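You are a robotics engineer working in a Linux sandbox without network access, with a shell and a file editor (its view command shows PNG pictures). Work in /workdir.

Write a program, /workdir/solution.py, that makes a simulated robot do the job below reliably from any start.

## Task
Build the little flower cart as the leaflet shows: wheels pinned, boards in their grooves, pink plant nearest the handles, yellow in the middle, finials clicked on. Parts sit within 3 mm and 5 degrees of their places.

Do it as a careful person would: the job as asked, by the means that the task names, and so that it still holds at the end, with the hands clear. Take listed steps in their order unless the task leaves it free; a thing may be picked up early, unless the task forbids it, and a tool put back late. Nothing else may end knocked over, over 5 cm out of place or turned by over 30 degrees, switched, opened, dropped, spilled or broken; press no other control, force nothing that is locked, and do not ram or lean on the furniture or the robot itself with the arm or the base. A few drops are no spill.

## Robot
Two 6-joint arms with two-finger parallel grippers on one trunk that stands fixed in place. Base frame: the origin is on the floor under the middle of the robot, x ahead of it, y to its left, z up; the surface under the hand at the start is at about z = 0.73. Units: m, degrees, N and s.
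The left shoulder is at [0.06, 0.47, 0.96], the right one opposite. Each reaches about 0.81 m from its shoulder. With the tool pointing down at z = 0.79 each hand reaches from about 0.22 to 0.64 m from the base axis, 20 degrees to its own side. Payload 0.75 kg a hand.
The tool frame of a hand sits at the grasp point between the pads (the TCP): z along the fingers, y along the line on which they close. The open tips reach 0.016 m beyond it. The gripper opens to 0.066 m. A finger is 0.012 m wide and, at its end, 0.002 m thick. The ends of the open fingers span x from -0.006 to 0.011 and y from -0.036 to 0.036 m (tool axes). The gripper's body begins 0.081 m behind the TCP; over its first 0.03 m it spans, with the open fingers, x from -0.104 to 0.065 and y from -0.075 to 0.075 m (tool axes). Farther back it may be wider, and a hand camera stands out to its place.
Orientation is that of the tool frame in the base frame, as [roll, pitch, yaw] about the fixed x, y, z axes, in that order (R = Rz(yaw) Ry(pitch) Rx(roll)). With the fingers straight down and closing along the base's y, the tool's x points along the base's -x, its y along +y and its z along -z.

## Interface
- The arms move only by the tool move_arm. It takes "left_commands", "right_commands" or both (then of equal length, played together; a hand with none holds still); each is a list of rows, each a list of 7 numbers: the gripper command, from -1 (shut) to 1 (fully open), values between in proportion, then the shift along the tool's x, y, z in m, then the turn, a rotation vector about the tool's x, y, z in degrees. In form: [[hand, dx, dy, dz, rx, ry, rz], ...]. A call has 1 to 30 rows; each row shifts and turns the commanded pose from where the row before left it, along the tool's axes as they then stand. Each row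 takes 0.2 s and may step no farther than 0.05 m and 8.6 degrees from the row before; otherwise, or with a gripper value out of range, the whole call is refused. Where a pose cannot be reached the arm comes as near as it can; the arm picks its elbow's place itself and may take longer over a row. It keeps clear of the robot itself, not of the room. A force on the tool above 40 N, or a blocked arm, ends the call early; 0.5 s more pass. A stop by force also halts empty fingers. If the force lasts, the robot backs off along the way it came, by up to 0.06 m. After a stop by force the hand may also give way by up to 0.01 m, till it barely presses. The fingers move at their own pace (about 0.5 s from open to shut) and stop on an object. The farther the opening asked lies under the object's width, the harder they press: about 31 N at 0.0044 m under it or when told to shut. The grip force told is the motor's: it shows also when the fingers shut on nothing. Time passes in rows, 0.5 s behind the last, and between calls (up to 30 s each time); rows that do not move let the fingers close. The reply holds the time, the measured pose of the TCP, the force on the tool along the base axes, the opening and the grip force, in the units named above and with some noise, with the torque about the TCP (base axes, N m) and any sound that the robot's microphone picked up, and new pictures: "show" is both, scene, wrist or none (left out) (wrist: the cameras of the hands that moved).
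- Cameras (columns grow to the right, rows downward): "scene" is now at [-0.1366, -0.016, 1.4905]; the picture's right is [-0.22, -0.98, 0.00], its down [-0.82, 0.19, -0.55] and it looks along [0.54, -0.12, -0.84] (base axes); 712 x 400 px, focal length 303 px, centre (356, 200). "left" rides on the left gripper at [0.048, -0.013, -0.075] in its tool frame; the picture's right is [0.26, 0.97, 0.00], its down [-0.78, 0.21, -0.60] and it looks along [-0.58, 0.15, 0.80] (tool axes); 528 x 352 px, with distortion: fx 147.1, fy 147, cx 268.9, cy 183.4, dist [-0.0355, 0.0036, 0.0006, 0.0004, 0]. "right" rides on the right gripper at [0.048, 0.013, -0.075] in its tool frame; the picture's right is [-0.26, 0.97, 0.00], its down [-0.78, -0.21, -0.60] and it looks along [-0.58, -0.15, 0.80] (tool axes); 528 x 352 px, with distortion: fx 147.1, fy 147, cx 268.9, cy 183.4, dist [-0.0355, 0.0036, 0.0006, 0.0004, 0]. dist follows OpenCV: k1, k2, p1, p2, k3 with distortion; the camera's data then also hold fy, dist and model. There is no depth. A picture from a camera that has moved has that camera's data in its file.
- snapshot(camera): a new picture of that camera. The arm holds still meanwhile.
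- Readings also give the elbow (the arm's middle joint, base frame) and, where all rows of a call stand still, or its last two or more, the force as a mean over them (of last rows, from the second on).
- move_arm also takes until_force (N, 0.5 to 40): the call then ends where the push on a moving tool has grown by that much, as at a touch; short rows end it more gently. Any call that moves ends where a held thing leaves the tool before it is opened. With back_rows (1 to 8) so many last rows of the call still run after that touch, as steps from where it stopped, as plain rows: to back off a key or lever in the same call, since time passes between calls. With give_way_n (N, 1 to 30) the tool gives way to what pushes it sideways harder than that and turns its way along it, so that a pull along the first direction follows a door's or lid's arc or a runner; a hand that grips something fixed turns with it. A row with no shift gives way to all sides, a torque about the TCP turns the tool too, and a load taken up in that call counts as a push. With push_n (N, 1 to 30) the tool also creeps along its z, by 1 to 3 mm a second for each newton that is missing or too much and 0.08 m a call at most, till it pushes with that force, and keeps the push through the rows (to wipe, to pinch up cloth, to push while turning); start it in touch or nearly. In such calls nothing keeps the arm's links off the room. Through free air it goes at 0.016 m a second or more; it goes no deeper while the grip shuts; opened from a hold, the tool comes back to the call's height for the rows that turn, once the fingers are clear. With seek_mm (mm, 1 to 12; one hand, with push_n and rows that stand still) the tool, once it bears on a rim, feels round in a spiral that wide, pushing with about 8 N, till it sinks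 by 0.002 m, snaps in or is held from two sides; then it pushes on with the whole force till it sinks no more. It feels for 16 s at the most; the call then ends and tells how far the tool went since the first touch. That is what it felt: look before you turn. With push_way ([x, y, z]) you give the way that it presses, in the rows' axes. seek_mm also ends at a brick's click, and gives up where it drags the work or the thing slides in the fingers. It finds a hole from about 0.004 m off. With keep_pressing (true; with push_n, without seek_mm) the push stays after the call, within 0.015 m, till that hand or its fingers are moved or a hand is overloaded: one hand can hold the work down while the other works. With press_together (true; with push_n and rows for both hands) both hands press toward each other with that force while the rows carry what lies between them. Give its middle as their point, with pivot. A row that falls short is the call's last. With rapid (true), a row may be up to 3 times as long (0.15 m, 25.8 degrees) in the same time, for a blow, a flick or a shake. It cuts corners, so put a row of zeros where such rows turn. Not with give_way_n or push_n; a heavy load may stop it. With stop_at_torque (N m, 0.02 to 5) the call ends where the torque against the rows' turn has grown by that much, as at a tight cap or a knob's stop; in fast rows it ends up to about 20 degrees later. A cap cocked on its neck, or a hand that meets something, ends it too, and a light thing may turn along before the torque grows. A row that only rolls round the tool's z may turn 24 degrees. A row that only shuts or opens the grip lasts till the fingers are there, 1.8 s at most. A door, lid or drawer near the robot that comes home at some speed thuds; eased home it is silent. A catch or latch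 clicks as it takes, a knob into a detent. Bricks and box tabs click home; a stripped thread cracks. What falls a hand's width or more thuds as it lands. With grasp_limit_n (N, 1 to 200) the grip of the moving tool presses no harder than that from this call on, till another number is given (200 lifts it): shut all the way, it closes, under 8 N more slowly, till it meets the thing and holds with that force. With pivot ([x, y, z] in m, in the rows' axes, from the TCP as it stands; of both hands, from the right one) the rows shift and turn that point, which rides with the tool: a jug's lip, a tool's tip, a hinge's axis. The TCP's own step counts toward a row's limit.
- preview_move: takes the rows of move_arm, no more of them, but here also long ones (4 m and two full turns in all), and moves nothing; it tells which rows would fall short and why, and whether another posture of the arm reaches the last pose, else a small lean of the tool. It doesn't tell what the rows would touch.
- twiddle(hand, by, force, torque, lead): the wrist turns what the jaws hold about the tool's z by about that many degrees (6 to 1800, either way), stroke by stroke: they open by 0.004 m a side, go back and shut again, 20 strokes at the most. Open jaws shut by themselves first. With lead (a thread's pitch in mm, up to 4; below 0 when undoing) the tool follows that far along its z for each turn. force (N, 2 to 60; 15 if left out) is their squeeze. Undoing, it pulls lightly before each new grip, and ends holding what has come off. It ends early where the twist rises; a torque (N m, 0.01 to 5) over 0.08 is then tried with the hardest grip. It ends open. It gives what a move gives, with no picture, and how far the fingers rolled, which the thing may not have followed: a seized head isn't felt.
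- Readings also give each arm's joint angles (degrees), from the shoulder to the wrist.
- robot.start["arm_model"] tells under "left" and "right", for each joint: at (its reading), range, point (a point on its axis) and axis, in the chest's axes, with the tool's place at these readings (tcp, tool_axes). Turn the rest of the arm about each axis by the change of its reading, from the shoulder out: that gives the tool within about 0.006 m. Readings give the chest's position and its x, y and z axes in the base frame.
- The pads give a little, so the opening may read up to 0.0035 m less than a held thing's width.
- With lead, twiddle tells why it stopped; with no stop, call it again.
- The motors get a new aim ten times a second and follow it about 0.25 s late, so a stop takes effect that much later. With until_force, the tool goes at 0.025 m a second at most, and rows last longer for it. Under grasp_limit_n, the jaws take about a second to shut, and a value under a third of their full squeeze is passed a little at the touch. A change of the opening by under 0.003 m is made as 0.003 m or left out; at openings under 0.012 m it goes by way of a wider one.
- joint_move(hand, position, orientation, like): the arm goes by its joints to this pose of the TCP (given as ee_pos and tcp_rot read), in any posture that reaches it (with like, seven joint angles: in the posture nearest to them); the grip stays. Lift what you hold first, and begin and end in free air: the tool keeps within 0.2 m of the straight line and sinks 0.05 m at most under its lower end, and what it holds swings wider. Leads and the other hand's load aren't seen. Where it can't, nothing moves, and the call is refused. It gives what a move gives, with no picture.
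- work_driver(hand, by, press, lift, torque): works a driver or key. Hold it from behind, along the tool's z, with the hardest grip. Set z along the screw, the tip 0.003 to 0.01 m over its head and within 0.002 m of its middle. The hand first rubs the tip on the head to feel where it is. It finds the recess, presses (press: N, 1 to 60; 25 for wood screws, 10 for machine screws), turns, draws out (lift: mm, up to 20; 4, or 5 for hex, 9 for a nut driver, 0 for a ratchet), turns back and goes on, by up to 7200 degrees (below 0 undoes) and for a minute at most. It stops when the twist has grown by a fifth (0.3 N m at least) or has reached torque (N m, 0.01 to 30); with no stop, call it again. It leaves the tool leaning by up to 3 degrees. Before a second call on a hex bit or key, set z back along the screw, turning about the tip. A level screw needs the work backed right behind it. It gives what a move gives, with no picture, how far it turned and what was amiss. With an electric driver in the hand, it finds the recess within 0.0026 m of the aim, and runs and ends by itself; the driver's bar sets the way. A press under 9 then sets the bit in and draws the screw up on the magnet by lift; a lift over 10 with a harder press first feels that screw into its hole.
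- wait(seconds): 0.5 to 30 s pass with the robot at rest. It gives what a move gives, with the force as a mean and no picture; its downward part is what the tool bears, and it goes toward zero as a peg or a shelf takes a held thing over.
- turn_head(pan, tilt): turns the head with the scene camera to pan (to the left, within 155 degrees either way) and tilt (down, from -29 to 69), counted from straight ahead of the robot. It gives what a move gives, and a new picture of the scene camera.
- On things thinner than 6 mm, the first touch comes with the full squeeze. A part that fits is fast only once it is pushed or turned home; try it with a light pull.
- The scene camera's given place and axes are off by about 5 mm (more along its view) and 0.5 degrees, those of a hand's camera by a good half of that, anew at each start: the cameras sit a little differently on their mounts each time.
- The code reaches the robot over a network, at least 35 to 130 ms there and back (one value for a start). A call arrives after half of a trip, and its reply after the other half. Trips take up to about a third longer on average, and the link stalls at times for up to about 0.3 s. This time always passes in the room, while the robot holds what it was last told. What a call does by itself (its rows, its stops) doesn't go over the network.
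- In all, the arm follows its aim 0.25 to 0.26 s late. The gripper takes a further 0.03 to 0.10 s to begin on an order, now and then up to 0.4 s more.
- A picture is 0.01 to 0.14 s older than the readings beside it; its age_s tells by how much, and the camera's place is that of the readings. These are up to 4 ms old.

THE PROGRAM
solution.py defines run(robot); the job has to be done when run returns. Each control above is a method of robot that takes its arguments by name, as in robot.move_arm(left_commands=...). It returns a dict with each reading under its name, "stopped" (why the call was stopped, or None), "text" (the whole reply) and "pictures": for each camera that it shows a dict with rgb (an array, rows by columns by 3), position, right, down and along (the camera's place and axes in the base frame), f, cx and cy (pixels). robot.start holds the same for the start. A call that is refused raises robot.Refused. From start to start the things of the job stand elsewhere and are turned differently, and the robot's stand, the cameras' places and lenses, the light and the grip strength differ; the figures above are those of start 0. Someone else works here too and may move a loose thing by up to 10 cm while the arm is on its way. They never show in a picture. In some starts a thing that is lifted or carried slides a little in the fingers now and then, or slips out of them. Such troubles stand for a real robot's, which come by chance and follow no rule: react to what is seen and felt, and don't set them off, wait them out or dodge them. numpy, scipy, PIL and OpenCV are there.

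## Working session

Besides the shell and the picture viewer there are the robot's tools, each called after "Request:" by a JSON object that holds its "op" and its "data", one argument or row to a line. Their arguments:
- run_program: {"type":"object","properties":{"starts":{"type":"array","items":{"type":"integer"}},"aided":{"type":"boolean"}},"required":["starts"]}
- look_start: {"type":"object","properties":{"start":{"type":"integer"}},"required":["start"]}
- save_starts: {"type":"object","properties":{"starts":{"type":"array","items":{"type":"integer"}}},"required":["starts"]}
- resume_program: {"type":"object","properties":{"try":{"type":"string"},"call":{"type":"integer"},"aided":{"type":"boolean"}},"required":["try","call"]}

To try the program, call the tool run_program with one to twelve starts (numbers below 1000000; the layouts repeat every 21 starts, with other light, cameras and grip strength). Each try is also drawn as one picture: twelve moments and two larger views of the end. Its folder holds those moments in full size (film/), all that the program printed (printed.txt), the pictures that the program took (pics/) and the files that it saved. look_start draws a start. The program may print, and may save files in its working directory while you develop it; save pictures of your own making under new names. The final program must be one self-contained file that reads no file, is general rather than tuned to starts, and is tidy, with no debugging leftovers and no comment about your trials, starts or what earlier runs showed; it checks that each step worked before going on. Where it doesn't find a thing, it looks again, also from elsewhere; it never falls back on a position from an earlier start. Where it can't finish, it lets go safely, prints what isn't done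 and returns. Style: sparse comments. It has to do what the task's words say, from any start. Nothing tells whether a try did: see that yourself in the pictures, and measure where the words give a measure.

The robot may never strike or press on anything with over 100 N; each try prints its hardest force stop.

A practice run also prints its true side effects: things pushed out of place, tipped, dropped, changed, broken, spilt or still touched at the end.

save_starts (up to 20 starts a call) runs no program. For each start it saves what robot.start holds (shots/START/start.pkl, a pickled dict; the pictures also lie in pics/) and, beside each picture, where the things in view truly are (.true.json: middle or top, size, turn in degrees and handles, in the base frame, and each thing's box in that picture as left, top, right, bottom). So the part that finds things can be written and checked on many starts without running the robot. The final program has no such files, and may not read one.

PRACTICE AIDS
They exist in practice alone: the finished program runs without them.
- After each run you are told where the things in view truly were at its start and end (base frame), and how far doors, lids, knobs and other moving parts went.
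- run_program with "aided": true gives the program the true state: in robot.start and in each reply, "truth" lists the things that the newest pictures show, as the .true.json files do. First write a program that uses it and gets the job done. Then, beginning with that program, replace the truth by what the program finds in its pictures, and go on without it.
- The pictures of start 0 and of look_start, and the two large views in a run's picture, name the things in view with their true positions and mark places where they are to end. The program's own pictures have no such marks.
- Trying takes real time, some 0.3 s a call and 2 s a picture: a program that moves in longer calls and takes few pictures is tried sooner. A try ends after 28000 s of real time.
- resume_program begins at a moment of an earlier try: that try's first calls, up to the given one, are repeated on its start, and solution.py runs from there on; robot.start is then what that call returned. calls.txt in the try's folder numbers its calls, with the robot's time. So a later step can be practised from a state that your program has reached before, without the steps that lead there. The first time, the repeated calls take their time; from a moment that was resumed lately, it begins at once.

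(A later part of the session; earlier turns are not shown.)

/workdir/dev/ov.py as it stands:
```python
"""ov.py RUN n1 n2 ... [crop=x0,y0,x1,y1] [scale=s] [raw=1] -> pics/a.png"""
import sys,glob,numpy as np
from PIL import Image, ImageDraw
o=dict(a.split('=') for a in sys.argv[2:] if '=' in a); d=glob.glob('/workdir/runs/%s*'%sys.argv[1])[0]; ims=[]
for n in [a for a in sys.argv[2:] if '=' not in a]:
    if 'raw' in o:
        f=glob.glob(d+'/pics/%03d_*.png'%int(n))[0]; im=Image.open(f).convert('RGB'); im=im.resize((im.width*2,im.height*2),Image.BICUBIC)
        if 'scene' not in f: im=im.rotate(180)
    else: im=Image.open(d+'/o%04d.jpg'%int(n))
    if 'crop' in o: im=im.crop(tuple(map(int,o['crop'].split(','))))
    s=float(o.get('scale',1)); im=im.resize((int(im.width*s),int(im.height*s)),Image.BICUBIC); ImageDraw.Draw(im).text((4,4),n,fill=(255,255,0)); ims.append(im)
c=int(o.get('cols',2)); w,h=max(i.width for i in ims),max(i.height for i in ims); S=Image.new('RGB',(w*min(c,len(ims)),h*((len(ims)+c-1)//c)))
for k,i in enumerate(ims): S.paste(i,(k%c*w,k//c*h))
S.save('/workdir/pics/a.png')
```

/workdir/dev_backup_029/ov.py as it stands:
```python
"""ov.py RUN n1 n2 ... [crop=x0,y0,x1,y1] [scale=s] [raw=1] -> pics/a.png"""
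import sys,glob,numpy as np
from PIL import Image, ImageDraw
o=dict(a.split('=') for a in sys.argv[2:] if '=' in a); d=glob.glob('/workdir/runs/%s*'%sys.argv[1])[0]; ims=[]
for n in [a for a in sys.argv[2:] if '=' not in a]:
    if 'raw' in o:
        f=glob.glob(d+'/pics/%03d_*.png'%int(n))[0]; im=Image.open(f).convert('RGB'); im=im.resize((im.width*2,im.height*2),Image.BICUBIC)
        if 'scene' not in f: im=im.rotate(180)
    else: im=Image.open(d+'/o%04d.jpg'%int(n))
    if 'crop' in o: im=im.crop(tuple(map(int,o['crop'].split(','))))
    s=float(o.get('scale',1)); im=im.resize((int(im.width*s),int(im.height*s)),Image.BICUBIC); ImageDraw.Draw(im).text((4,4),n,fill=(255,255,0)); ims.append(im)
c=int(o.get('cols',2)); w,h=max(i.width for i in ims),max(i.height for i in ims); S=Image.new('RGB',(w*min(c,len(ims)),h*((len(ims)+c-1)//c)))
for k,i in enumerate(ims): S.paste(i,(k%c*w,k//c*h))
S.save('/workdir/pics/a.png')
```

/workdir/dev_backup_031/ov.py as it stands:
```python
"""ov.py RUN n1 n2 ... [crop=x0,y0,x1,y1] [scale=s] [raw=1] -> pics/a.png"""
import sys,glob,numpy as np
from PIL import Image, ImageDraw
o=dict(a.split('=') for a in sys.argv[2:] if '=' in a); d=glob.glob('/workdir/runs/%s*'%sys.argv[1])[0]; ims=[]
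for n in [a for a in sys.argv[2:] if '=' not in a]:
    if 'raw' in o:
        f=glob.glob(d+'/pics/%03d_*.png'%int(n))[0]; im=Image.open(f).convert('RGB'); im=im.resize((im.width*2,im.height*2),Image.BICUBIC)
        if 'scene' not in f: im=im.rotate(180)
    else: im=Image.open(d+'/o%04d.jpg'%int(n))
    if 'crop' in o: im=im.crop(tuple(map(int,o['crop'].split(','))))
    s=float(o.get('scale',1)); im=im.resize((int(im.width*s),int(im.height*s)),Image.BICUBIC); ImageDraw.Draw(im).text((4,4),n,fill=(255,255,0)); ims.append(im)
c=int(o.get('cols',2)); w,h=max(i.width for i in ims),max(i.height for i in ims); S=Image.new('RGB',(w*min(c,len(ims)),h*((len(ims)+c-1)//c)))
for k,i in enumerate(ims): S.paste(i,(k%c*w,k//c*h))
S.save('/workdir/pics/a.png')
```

View /workdir/pics/a.png

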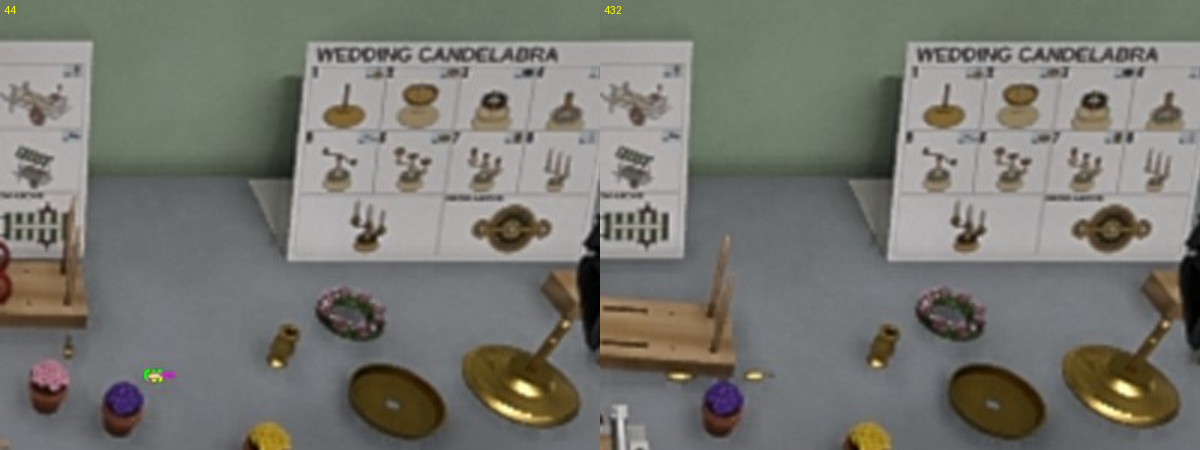

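```bash
cd /workdir; python dev/ov.py 034_start29 634 712 720 739 crop=200,60,900,560
```

```text
(no output)
```

View /workdir/pics/a.png

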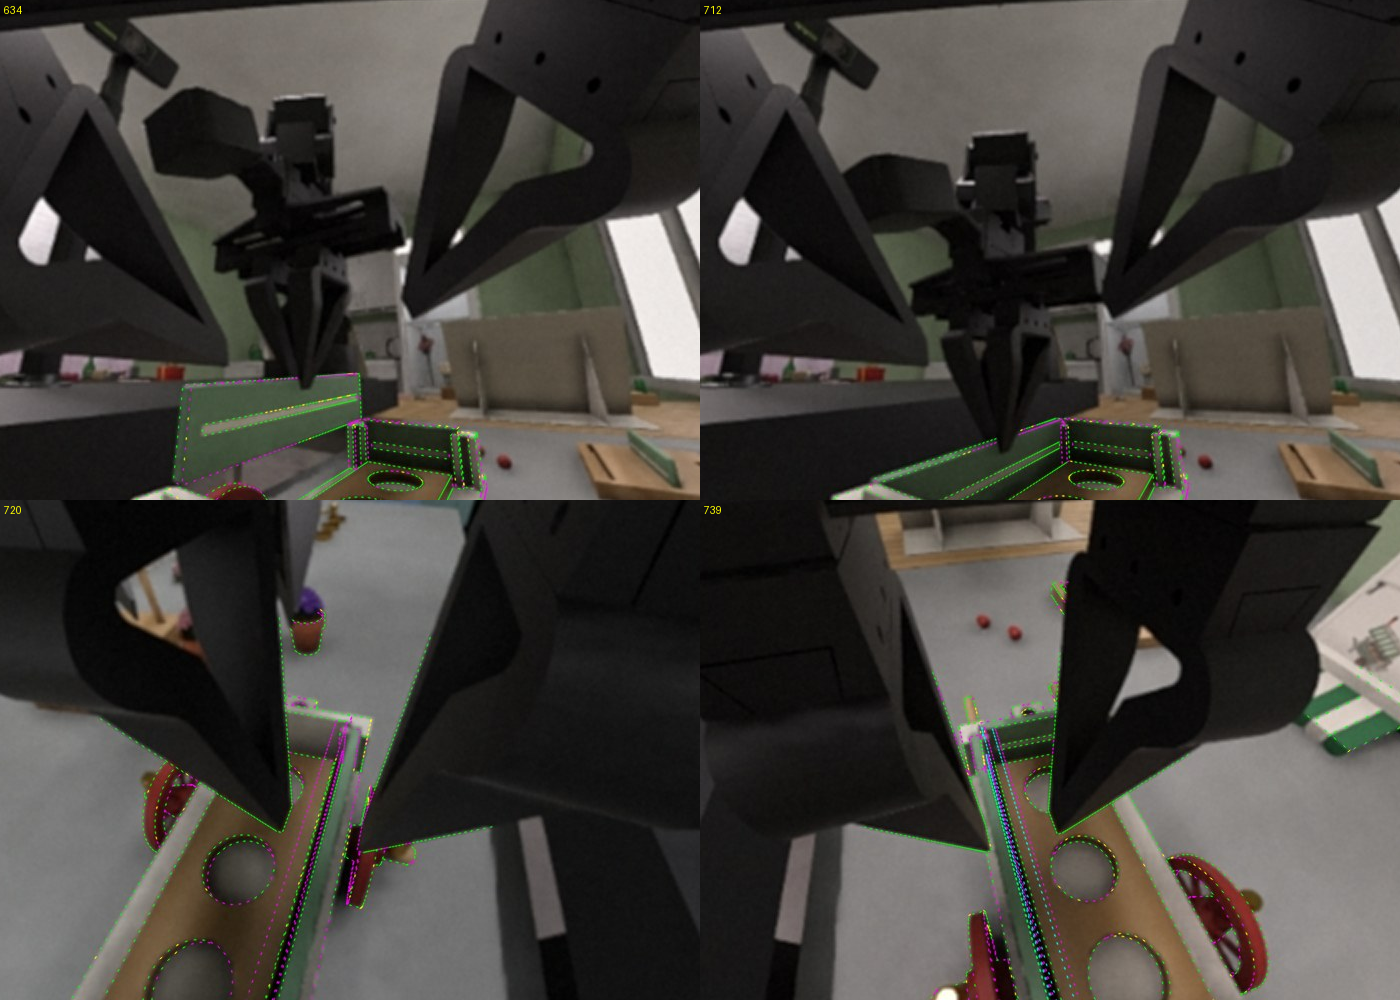

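```bash
cd /workdir; cat dev/25_edges.py dev/40_world.py
```

```text
# ---------------------------------------------------------------- model edges against picture edges

def shade(colour, normal):
    return np.log(COLOURS[colour] * (0.63 + 0.37 * normal[..., 2:]) + 25)


class Edges:
    """The visible edge points of some of the bodies, with the step in colour expected across each."""

    def __init__(self, view, cam, bodies, wanted):
        eye, lines = cam[:3, 3], []
        for k, (shape, T) in enumerate(bodies[i] for i in wanted):
            far = max(np.linalg.norm(put(T, shape.centre) - eye), 0.08)
            step = 2.0 ** (round(2 * np.log2(3 * far / view.f[0])) / 2)
            local, tangent = shape.outline(put(inv(T), eye), step)
            lines.append((np.full(len(local), k), local, *put(inv(cam) @ T, [local, local + tangent * step / 100])))
        owner, local, p, beside = map(np.concatenate, zip(*lines))
        uv = view.project(p)
        run = (view.project(beside) - uv) * 100
        keep = view.shows(p) & (np.linalg.norm(run, axis=1) > 0.3)
        owner, local, uv, run, far = owner[keep], local[keep], uv[keep], run[keep], np.linalg.norm(p[keep], axis=1)
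        normal, body = unit(run) @ [[0, 1], [-1, 0]], np.take(wanted, owner)

        def look(k, side):
            at = np.r_[uv[k] - side * normal[k], uv[k] + side * normal[k]]
            return zip(*(np.split(x, 2) for x in cast(bodies, eye, view.rays(at) @ cam[:3, :3].T)))

        (ta, ca, na, wa), (tb, cb, nb, wb) = look(slice(None), 0.06)
        slack = 0.001 + far * 0.012
        on = ((wa == body) & (abs(ta - far) < slack)) | ((wb == body) & (abs(tb - far) < slack))
        marked = (ca != cb) | ((abs(ta - tb) > 0.004) | ((na * nb).sum(1) < 0.75)) & (ca != BRASS)
        k = np.flatnonzero(on & marked & (np.minimum(ta, tb) > far - slack) & ((ca != BLACK) | (cb != BLACK)))
        (_, ca2, na2, _), (_, cb2, nb2, _) = look(k, 1.7)
        ca, cb, na, nb = ca[k], cb[k], na[k], nb[k]
        clean = (ca == ca2) & (cb == cb2) & ((na * na2).sum(1) > 0.45) & ((nb * nb2).sum(1) > 0.45)
        change = shade(cb, np.where(clean[:, None], nb2, nb)) - shade(ca, np.where(clean[:, None], na2, na))
        light = change.mean(1, keepdims=True)
        hue, unknown = change - light, (ca * cb == UNKNOWN) & (np.maximum(ca, cb) != BLACK)
        tint = np.linalg.norm(hue, axis=1)
        self.either = np.where(unknown, tint < 0.25, (tint < 0.12) & (abs(light[:, 0]) < 0.2))
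        self.shiny = ((ca == BRASS) | (cb == BRASS)) & (np.maximum(ca, cb) != BLACK)
        self.way = unit(np.where(self.either[:, None], 1, hue + 0.3 * light * ~(unknown | self.shiny)[:, None]))
        self.expected = np.maximum((change * self.way).sum(1), 0.2)
        self.weight = np.minimum(np.linalg.norm(run[k], axis=1) / 3, 1) * np.where(clean, 1, 0.3) / (1 + self.either)
        self.owner, self.local, self.uv, self.normal = owner[k], local[k], uv[k], normal[k]
        self.seen = np.bincount(self.owner, self.weight, len(wanted))
        self.trust = self.weight / (1 + self.seen[self.owner] / 150)

    def match(self, view, reach):
        """Three candidate offsets (px along the normal) for each point, and their strengths."""
        steps, n = np.arange(-2 * reach - 1, 2 * reach + 2) / 2, self.normal[:, None]
        at = self.uv[:, None] + n * steps[:, None]
        s = ((view.sample(view.log, at + n) - view.sample(view.log, at - n)) * self.way[:, None]).sum(-1)
        s = np.where(self.either[:, None], abs(s), s)
        s = s / (abs(s) + 0.35 * self.expected[:, None])
        peak = np.where((s[:, 1:-1] >= s[:, :-2]) & (s[:, 1:-1] > s[:, 2:]), s[:, 1:-1], 0)
        best = np.argsort(-peak, 1)[:, :3]
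        strength, where = np.take_along_axis(peak, best, 1), steps[1:-1][best]
        fine = where[..., None] + np.arange(-5, 6) / 2
        at = self.uv[:, None, None] + n[:, None] * fine[..., None]
        raw = view.sample(view.linear, at)
        if self.shiny.any():
            raw[self.shiny] = np.einsum('nijk,nk->nij', view.sample(view.log, at[self.shiny]), self.way[self.shiny])[..., None]
        slope = ((raw[:, :, 4:] - raw[:, :, :-4]) * (raw[:, :, 8:9] - raw[:, :, 2:3])).sum(-1)
        j = slope[..., 1:-1].argmax(-1)[..., None]
        a, b, c = (np.take_along_axis(slope, j + i, -1)[..., 0] for i in range(3))
        sub = np.clip(0.5 * (a - c) / np.minimum(a - 2 * b + c, -1e-12), -1, 1)
        return where + (j[..., 0] - 2 + sub) / 2, np.where(strength > 0.3, strength, 0)


class Fit:
    """Nudges a camera and some bodies (six numbers each in y, prior covariance `spread`) till the edges agree.

    `riders` are the bodies that move with the camera. `match` is the share of the edges that was found.
    """

    def __init__(self, view, cam, bodies, wanted, spread, riders):
        self.view, self.cam, self.bodies, self.wanted, self.riders = view, cam, bodies, wanted, riders
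        self.spread = self.after = spread
        self.firm, self.y = np.linalg.inv(spread), np.zeros(len(spread))
        self.match = self.score = self.vague = 0.0
        self.matches, self.good = np.zeros(len(wanted)), np.zeros(len(wanted), bool)
        self.trace()

    def placed(self, y):
        return nudged(self.cam, y[:6]), [nudged(self.bodies[i][1], d) for i, d in zip(self.wanted, y[6:].reshape(-1, 6))]

    def trace(self):
        cam, poses = self.placed(self.y)
        bodies = [(shape, poses[self.wanted.index(i)] if i in self.wanted else cam @ inv(self.cam) @ T if i in self.riders else T)
                  for i, (shape, T) in enumerate(self.bodies)]
        self.edges = Edges(self.view, cam, bodies, self.wanted)
        self.seen = self.edges.seen.sum()

    def pixels(self, y):
        """Where the edge points fall for y, and how they move with it."""
        (cam, poses), e, n = self.placed(y), self.edges, len(self.edges.owner)
        T = np.array(poses)[e.owner]
        points = np.einsum('nij,nj->ni', T[:, :3, :3], e.local) + T[:, :3, 3]
        p = put(inv(cam), points)
        uv = self.view.project(p)
        D = np.stack([self.view.project(p + 1e-5 * axis) - uv for axis in cam[:3, :3]], -1) / 1e-5
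        J = np.zeros((n, 2, len(poses) + 1, 6))
        J[:, :, 0] = -np.concatenate([D, cross((points - cam[:3, 3])[:, None], D)], -1)
        J[np.arange(n), :, e.owner + 1] = np.concatenate([D, cross((points - T[:, :3, 3])[:, None], D)], -1)
        return uv, J.reshape(n, 2, len(y))

    def refine(self, y, reach, scales):
        """Robust least squares on the picture's edges within reach (px); returns y and its score."""
        e = self.edges
        e.uv = self.pixels(y)[0]
        found, strength = e.match(self.view, reach)
        rows = np.arange(len(found))
        for scale in scales:
            uv, J = self.pixels(y)
            J = np.einsum('nij,ni->nj', J, e.normal)
            miss = found - ((uv - e.uv) * e.normal).sum(1)[:, None]
            like = strength ** 2 / (1 + (miss / scale) ** 2) ** 2
            best = like.argmax(1)
            self.miss, self.like = miss[rows, best], like[rows, best]
            w = e.trust * self.like / max(scale, 0.6) ** 2
            self.after = np.linalg.inv(self.firm + (J.T * w) @ J)
            y = y + self.after @ (J.T @ (w * self.miss) - self.firm @ y)
        return y, (e.weight * self.like).sum() - 0.5 * y @ self.firm @ y

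    def settle(self, y):
        if self.vague > 4:
            y = self.refine(y, 7, (4, 3))[0]
        return self.refine(self.refine(y, 4, (2.5, 1.5))[0], 2, (1, 0.8))

    def foreseen(self, trust=1.0):
        """The covariance that a good picture would leave."""
        J = np.einsum('nij,ni->nj', self.pixels(self.y)[1], self.edges.normal)
        return np.linalg.inv(self.firm + trust * (J.T * self.edges.trust) @ J)

    def guesses(self, root, weights, tries):
        """A few well separated values of y that suit the picture, by an annealed random search along the columns of root."""
        rng, e = np.random.default_rng(1), self.edges
        k = rng.choice(len(weights), min(np.count_nonzero(weights), 250), replace=False, p=weights / weights.sum())
        uv, J = self.pixels(self.y)
        across = np.einsum('nij,ni->nj', J[k], e.normal[k]) @ root / np.sqrt(len(k))
        _, size, modes = np.linalg.svd(across, full_matrices=False)
        self.vague = max(self.vague, size[0])
        if size[0] < 1:
            return []
        size, root = size[size > 0.4], root @ modes[size > 0.4].T
        move = (J[k] @ root).reshape(-1, len(size))
        probe = (e.normal[k][:, :, None] * e.way[k][:, None]).reshape(-1, 6).astype(np.float32)
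        blurs = [blur for blur in (4, 4, 3, 3, 2, 2, 1.5, 1.5, 1) if blur < max(size[0] * 0.7, 1.6)]
        z = rng.normal(size=(50 + int(tries * min(1, size[0] / 8) ** 1.5), len(size))) * 1.5 * (size > min(blurs[0] / 2, size[0] / 3))
        for blur in blurs:
            at = uv[k] + (z @ move.T).reshape(len(z), -1, 2)
            s = sum(np.einsum('ijk,jk->ij', self.view.sample(g, at), probe[:, 3 * i:3 * i + 3])
                    for i, g in enumerate(self.view.slopes(blur)))
            s = np.where(e.either[k], abs(s), s)
            score = (s / (abs(s) + 0.35 * e.expected[k])).mean(1) - 0.002 * (z * z).sum(1)
            rest, kept = z[np.argsort(-score)[:300]], []
            while len(rest) and len(kept) < 6 * blur:
                kept.append(rest[0])
                rest = rest[np.linalg.norm((rest - rest[0]) * size, axis=1) > blur]
            z = np.repeat(kept, 40, 0)
            jitter = rng.normal(size=z.shape) * np.minimum(0.6 * blur / size, 0.7) * (rng.random(z.shape) < size / blur)
            z += jitter * (np.arange(len(z)) % 40 > 0)[:, None]
        return [self.y + root @ z for z in kept[:4]]

    def choose(self, trials):
        self.y = max(trials, key=lambda trial: trial[1])[0]

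    def polish(self):
        e = self.edges
        self.y, self.score = self.refine(self.y, 3, (1.2, 0.8, 0.6, 0.5))
        hit = (self.like > 0.04) & (abs(self.miss) < 0.8)
        hits, total = (np.bincount(e.owner, e.weight ** 2 * counted, len(e.seen)) for counted in (hit, 1))
        self.match, self.matches = hits.sum() / total.sum(), hits / (total + 1e-9)

    def run(self, tries=2500):
        if self.seen > 2:
            self.choose(map(self.settle, [self.y] + self.guesses(np.linalg.cholesky(self.spread), self.edges.trust, tries)))
            self.trace()
        if self.seen <= 2:
            return self
        self.polish()
        e = self.edges
        if self.vague > 3:
            for k in np.flatnonzero((self.matches < 0.75) & (e.seen > 12) & (len(e.seen) > 1)):
                own = slice(6 * k + 6, 6 * k + 12)
                root = 1.3 * np.eye(len(self.y))[:, own] @ np.linalg.cholesky(np.linalg.inv(self.firm[own, own]))
                guesses = self.guesses(root, e.trust * (e.owner == k), tries)[:2]
                self.choose(self.refine(y, 3, (2, 1.2, 0.8)) for y in [self.y] + guesses)
            self.choose([self.refine(self.y, 2, (1, 0.8)), self.settle(self.y)])
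            self.polish()
        self.good = (e.seen > 3) & (self.matches > min(0.38 + 0.02 * self.vague, 0.55))
        self.good &= e.seen[self.good].sum() > max(min(3 + 2 * self.vague, 30), 0.25 * self.seen)
        if self.good.any() and not self.good[e.owner].all():
            e.trust *= self.good[e.owner]
            self.y = self.refine(self.y, 2, (0.6, 0.5))[0]
        return self


# ---------------------------------------------------------------- what is known of the places (a Kalman filter)

def sigmas(mm, deg):
    """Six standard deviations from one or three for the shift and one or three for the turn."""
    return np.r_[np.broadcast_to(mm, 3) * MM, np.broadcast_to(deg, 3) * DEG]


def carried(A, B):
    """How a nudge of pose A shows in a pose B that rides on it."""
    M = np.eye(6)
    M[:3, 3:] = -skew(B[:3, 3] - A[:3, 3])
    return M


def both(R):
    return np.kron(np.eye(2), R[:3, :3])


class World:
    SIZE = 6 * 40

    def __init__(self):
        self.P, self.used, self.things, self.arms = np.zeros((self.SIZE, self.SIZE)), 0, [], []
        self.strangers, self.snaps, self.berth = [], 0, 0.015

    def allot(self, sigma):
        k = slice(self.used, self.used + 6)
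        self.used += 6
        self.reset(k, np.diag(sigma ** 2))
        return k

    def reset(self, k, spread):
        self.P[k], self.P[:, k] = 0, 0
        self.P[k, k] = spread

    def correct(self, J, noise, y, after):
        """Takes in that J @ state, blurred by noise, turned out as y with covariance `after`."""
        S = J @ self.P @ J.T + noise + 1e-12 * np.eye(len(y))
        K = np.linalg.solve(S, J @ self.P).T
        self.P -= K @ (S - after) @ K.T
        self.P = (self.P + self.P.T) / 2
        for node in self.arms + self.things:
            node.amend(K @ y)

    def solids(self):
        return [t for t in self.things if t.shape and t.found()]

    def bodies(self, without=()):
        return [(t.shape, t.pose()) for t in self.solids() if t not in without] + self.links()

    def links(self, without=None):
        return [body for arm in self.arms if arm is not without for body in arm.links(arm.posture())]


class Thing:
    """Something whose pose T on its parent (or in the room) is estimated; T is None while it is not found."""

    def __init__(self, world, name, shape=None, parent=None, T=None, sigma=np.zeros(6)):
        self.world, self.name, self.shape, self.parent, self.T = world, name, shape, parent, T
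        self.k, self.gain = world.allot(sigma), 1.0
        world.things.append(self)

    def pose(self):
        return self.parent.pose() @ self.T if self.parent else self.T

    def found(self):
        return self.T is not None and (not isinstance(self.parent, Thing) or self.parent.found())

    def jacobian(self):
        J, A = np.zeros((6, World.SIZE)), np.eye(4)
        if self.parent:
            A = self.parent.pose()
            J = carried(A, A @ self.T) @ self.parent.jacobian()
        J[:, self.k] += both(A)
        return J

    def amend(self, d):
        if self.T is not None:
            self.T = nudged(self.T, d[self.k])

    def set(self, parent, T, sigma, about=None):
        self.parent, self.T = parent, T
        self.world.reset(self.k, 0)
        self.loosen(sigma, about)

    def loosen(self, sigma, about=None):
        """Adds doubt, in the parent's axes; the turns are about its own origin or another point."""
        M = np.eye(6) if about is None else carried(pose(about), self.T)
        self.world.P[self.k, self.k] += M @ np.diag(sigma ** 2) @ M.T

    def pass_to(self, parent):
        """Changes the parent, keeping the pose and what is known about it."""
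        T, J = self.pose(), self.jacobian()
        if parent:
            A = parent.pose()
            T, J = inv(A) @ T, both(A).T @ (J - carried(A, T) @ parent.jacobian())
        F = np.eye(World.SIZE)
        F[self.k] = J
        self.parent, self.T, self.world.P = parent, T, F @ self.world.P @ F.T

    def rides_on(self, other):
        return self is other or self.parent is other or isinstance(self.parent, Thing) and self.parent.rides_on(other)

    def doubt(self, other):
        """Covariance of this pose as seen from another thing, in the room's axes."""
        J = self.jacobian() - carried(other.pose(), self.pose()) @ other.jacobian()
        return J @ self.world.P @ J.T
```

```bash
cd /workdir; grep -n -E "STEP|RECOVER|TAKE|find|SITS|RELEASED|TRUTH|STOP" runs/034_start48/log.txt | cut -c1-170 | sed -n '/STEP 6/,+22p'; sed -n '/STEP 6/,+26p' runs/034_start48/log.txt | cut -c1-250
```

```text
156:#550 736s STEP 6 cpu 51
158:#551 736s TAKE tail board left cost 0.7 g0 skew 0 [376.3 379.8 755.0 | 0.3 0.1 52.7] tilt 0 0
311:#1243 1298s RECOVER the tail board does not go in
463:#1861 1822s RECOVER the tail board does not go in
615:#2575 2415s RECOVER the tail board does not go in
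767:#3210 2941s RECOVER the tail board does not go in
919:#3984 3578s RECOVER the tail board does not go in
1071:#4660 4136s RECOVER the tail board does not go in
1223:#5232 4614s RECOVER the tail board does not go in
1375:#5800 5087s RECOVER the tail board does not go in
1527:#6449 5627s RECOVER the tail board does not go in
1679:#7054 6140s RECOVER the tail board does not go in
1682:#7065 6168s TAKE chassis right cost 0.2 g14 skew 0 [379.8 -6.0 730.0 | 0.0 0.0 -88.7] tilt 0 0
1733:#7344 6414s STOP stopped (left hand): the arm was blocked (hand on the robot's body); the commanded pose is now the measured one
1734:#7349 6418s RECOVER left arm: stopped (left hand): the arm was blocked (hand on the robot's body); the commanded pose is now the measured one
1745:#7387 6489s STOP stopped (left hand): the arm was blocked (hand on the robot's body); the commanded pose is now the measured one
#550 736s STEP 6 cpu 51
  @551 scene: (wheel 0.74) (board 0.57) (canopy 0.63) (chassi 0.61) (pink 0.66) (yellow 0.54) (purple 0.51) (finial 0.00) (finial 0.16)
#551 736s TAKE tail board left cost 0.7 g0 skew 0 [376.3 379.8 755.0 | 0.3 0.1 52.7] tilt 0 0
  @560 left: f0.98 {no 0.64>0.67} boardR 0.77/110~1.7 canopy 0.91/23~2.9 side 0.50/85~1.7 side 0.67/97~1.6 tail 0.51/73~1.5 ; (tail 0.66)
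#567 766s gap 4.9
  @564 left: f0.95 boardR 0.82/151~0.5 side 0.58/102~0.6 side 0.67/99~0.6 tail 0.48/62~0.5 ; (tail 0.66)
#580 792s watch 2 205
  @577 left: wheelR 0.89/106~0.8 boardR 0.92/103~0.7 canopy 0.96/55~0.2 chassi 0.81/505~0.7 purple 1.00/9~0.9 wheel 0.68/49~0.6 wheel 0.55/39~0.9 pole 0.73/11~0.9 !side 0.00/15~0.7 side 0.76/59~0.7 ; {no 0.43>0.46} tail 0.43/65~0.3 ;
  @582 left: chassi 0.79/506~0.2 wheel 0.70/48~0.2 wheel 0.52/39~0.1 ; {no 0.43>0.48} tail 0.43/64~0.1 ;
  @584 right: chassi 0.74/343~1.0 !wheel 0.00/0~0.8 wheel 0.62/48~1.0 ; {no 0.50>0.52} tail 0.50/72~0.9 ;
#584 794s measure [[0.,0.3,10.9],[1.7,0.3,10.9]] doubt 1.12
  @589 left: chassi 0.82/502~0.1 wheel 0.76/49~0.1 !wheel 0.39/21~0.1 ; {no 0.31>0.41} !tail 0.31/78~0.0 ;
  @591 right: chassi 0.75/345~0.1 !wheel 0.00/0~0.1 wheel 0.61/47~0.0 ; {no 0.52>0.52} tail 0.52/73~0.1 ;
#591 799s measure [[-0.5,1.8,4.7],[-0.6,1.4,12.7]] doubt 1.05
  @622 left: chassi 0.83/519~0.2 wheel 0.77/48~0.3 !wheel 0.22/19~0.3 ; {no 0.40>0.37} tail 0.40/77~0.1 ;
  @624 right: chassi 0.72/341~0.2 !wheel 0.00/0~0.1 wheel 0.66/47~0.3 ; {no 0.47>0.54} tail 0.47/74~0.3 ;
#624 825s touch [[0.3,1.2,-0.2],[0.1,1.,4.1]] 
  @628 left: chassi 0.85/533~0.3 wheel 0.77/45~0.3 !wheel 0.10/12~0.2 ; {no 0.40>0.41} tail 0.40/80~0.1 ;
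  @630 right: chassi 0.73/344~0.2 !wheel 0.00/0~0.2 wheel 0.55/49~0.2 ; {no 0.51>0.48} tail 0.51/72~0.1 ;
#630 829s measure [[-0.4,1.4,4.1],[-0.1,0.9,12.2]] doubt 0.96
  @639 left: chassi 0.84/525~0.4 wheel 0.78/46~0.5 !wheel 0.02/6~0.4 ; {no 0.33>0.36} !tail 0.33/79~0.2 ;
  @641 right: chassi 0.72/342~0.2 !wheel 0.00/0~0.2 wheel 0.65/49~0.2 ; {no 0.48>0.51} tail 0.48/73~0.5 ;
#641 837s touch [[0.3,0.9,-0.2],[0.1,0.8,3.7]] 
  @645 left: chassi 0.81/535~0.2 wheel 0.76/46~0.3 !wheel 0.00/0~0.3 ; {no 0.36>0.37} !tail 0.36/80~0.1 ;
  @647 right: chassi 0.72/345~0.1 !wheel 0.00/0~0.2 wheel 0.65/49~0.2 ; {no 0.50>0.51} tail 0.50/72~0.1 ;
#647 842s measure [[0.3,1.1,4.8],[-0.,0.7,12.4]] doubt 1.09
  @660 left: chassi 0.84/529~0.2 wheel 0.73/47~0.2 !wheel 0.00/0~0.3 ; {no 0.25>0.25} !tail 0.25/82~0.1 ;
```

```bash
cd /workdir; sed -n 1679,1760p runs/034_start48/log.txt | grep -v "^  @" | cut -c1-200; sed -n 1,22p runs/034_start48/log.txt | cut -c1-330; grep -n "^734[0-9]\|^738[0-9]" runs/034_start48/calls.txt | cut -c1-200
```

```text
#7054 6140s RECOVER the tail board does not go in
#7065 6168s TAKE chassis right cost 0.2 g14 skew 0 [379.8 -6.0 730.0 | 0.0 0.0 -88.7] tilt 0 0
#7079 6190s gap 17.9
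#7109 6230s watch 2 128
#7113 6233s measure [[1.3,-1.,6.6],[1.6,-1.,7.2]] doubt 3.60
#7119 6238s measure [[0.3,3.5,3.4],[0.7,3.,11.7]] doubt 1.60
#7140 6254s touch [[0.5,1.2,-3.7],[0.5,0.8,4.4]] 
#7146 6259s measure [[-0.2,0.2,-2.5],[-0.1,-0.3,5.4]] doubt 1.51
#7182 6287s touch [[2.8,0.5,-4.5],[3.4,0.,4.]] 
#7188 6292s measure [[-1.5,-0.5,-3.7],[-1.5,-1.,4.3]] doubt 1.49
#7223 6320s touch [[2.7,0.8,-4.7],[3.1,0.2,4.4]] 
#7229 6324s measure [[-0.2,-0.9,-4.5],[-0.1,-1.3,3.3]] doubt 1.46
#7263 6351s touch [[2.8,0.,-5.2],[3.3,-0.5,3.3]] 
#7269 6356s measure [[-0.8,0.5,-4.8],[-0.2,0.,3.2]] doubt 1.54
#7305 6384s touch [[2.8,0.2,-5.2],[3.7,-0.2,2.3]] 
#7311 6388s measure [[0.8,-0.6,-5.],[0.6,-1.1,3.1]] doubt 1.38
#7336 6408s touch [[1.4,-0.1,-6.5],[0.5,-0.3,-1.3]] 
#7342 6412s measure [[3.5,-0.,-0.7],[3.8,-0.4,6.8]] doubt 1.44
#7344 6414s STOP stopped (left hand): the arm was blocked (hand on the robot's body); the commanded pose is now the measured one
#7349 6418s RECOVER left arm: stopped (left hand): the arm was blocked (hand on the robot's body); the commanded pose is now the measured one
#7368 6474s watch 2 145
#7372 6477s measure [[0.5,-0.9,11.],[0.4,-0.9,10.6]] doubt 1.42
#7378 6481s measure [[-1.3,2.4,2.6],[-2.1,2.2,9.]] doubt 1.27
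#7387 6489s STOP stopped (left hand): the arm was blocked (hand on the robot's body); the commanded pose is now the measured one
#7398 6518s END 6 [('whee', '[0.1,-0.5,-0.5]'), ('whee', '[0.2,-1.,0.8]'), ('linc', '[0.2,0.2,0.1]'), ('linc', '[0.,0.,0.1]')]
#0 0s STEP 0 cpu 0
#10 22s TRUTH side board [412.,352.,755.] -127.0
#10 22s TRUTH cart wheel [645.,-195.,782.] -73.0
#10 22s TRUTH canopy pole [676.,-301.,813.] -73.0
#10 22s TRUTH ball finial [559.,-89.,739.] 37.0
#10 22s find wheel rack [631.0 -249.4 730.0 | -0.0 -0.0 -72.6]
#10 22s find board rack [407.7 348.6 730.0 | 0.0 0.0 53.8]
#10 22s find canopy [644.8 172.3 730.0 | 0.0 0.0 93.1]
#10 22s find chassis [433.1 48.4 730.0 | -0.0 -0.0 -89.7]
#10 22s find pink plant [417.4 -120.6 730.0 | -0.0 0.0 -0.0]
#10 22s find yellow plant [377.1 -384.9 730.0 | -0.0 -0.0 0.0]
#10 22s find purple plant [258.7 -163.9 730.0 | -0.0 -0.0 -0.0]
#10 22s find finial [559.8 -92.4 738.6 | 0.0 81.0 -143.3]
#10 22s find finial [643.8 483.4 738.6 | 0.0 81.0 -166.9]
  @10 scene: wheelR 0.90/73~1.3 ; (wheel 0.74) boardR 0.90/74~1.7 ; (board 0.54) canopy 0.94/262~4.4 ; (canopy 0.60) chassi 0.88/222~2.0 ; (chassi 0.57) pink 0.85/16~0.8 ; (pink 0.66) yellow 0.81/16~0.3 ; (yellow 0.54) purple 0.82/16~0.5 ; (purple 0.55) finial 1.00/17~0.3 ; (finial 0.25) finial 0.59/17~1.9 ; (finial 0.17) leafle
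  @15 left: f0.97 wheelR 0.87/61~24.5 boardR 0.84/107~17.7 canopy 0.94/310~21.3 chassi 0.73/466~12.1 wheel 0.62/45~21.9 !wheel 0.34/27~23.7 !side 0.41/39~16.8 side 0.91/59~17.0 tail 0.64/46~17.6 ; (wheel 0.79) (board 0.64) (canopy 0.58) (chassi 0.53) (wheel 0.62) (pole 0.00) (linch 0.75) (wheel 0.53) (pole 0.53) (linch 0.73) (si
  @20 left: f1.00 {no 0.61>0.63} boardR 0.70/129~3.3 canopy 1.00/29~3.8 chassi 0.51/87~3.3 !side 0.30/123~3.5 side 0.73/116~3.4 tail 0.90/33~3.4 ; (side -0.04)
  @24 left: f0.97 {no 0.55>0.59} boardR 0.63/161~0.7 canopy 0.83/12~0.5 !chassi 0.19/27~0.4 !side 0.40/180~0.6 side 0.64/132~0.5 tail 0.63/75~0.7 ; (side -0.17)
  @31 right: f0.98 wheelR 0.99/52~6.8 canopy 0.98/221~7.2 chassi 0.74/465~5.0 pink 0.59/19~4.7 yellow 0.93/17~5.0 wheel 0.67/33~6.2 pole 1.00/7~6.8 ; (pink 0.62) (yellow 0.53) (pole 0.45)
  @36 right: f0.96 wheelR 0.80/104~3.1 yellow 0.82/40~4.4 wheel 0.48/103~2.7 pole 0.71/79~3.3 wheel 0.62/123~2.8 pole 0.83/65~3.2 ;
  @41 right: f0.98 {no 0.65>0.67} wheelR 0.88/85~0.7 wheel 0.43/121~0.6 pole 0.83/72~0.6 wheel 0.56/112~0.7 ;
#41 95s STEP 1 cpu 17
7340:7340 6410.9 s snapshot
7341:7341 6412.3 s wait
7342:7342 6412.4 s snapshot
7343:7343 6413.5 s joint_move
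7344:7344 6414.3 s joint_move
7345:7345 6415.1 s joint_move
7346:7346 6415.9 s joint_move
7347:7347 6416.7 s joint_move
7348:7348 6417.5 s joint_move
7349:7349 6418.3 s joint_move
7380:7380 6483.2 s joint_move
7381:7381 6483.9 s joint_move
7382:7382 6484.7 s joint_move
7383:7383 6485.5 s joint_move
7384:7384 6486.3 s joint_move
7385:7385 6487.1 s joint_move
7386:7386 6487.9 s joint_move
7387:7387 6488.6 s joint_move
7388:7388 6489.4 s joint_move
7389:7389 6490.2 s joint_move
```

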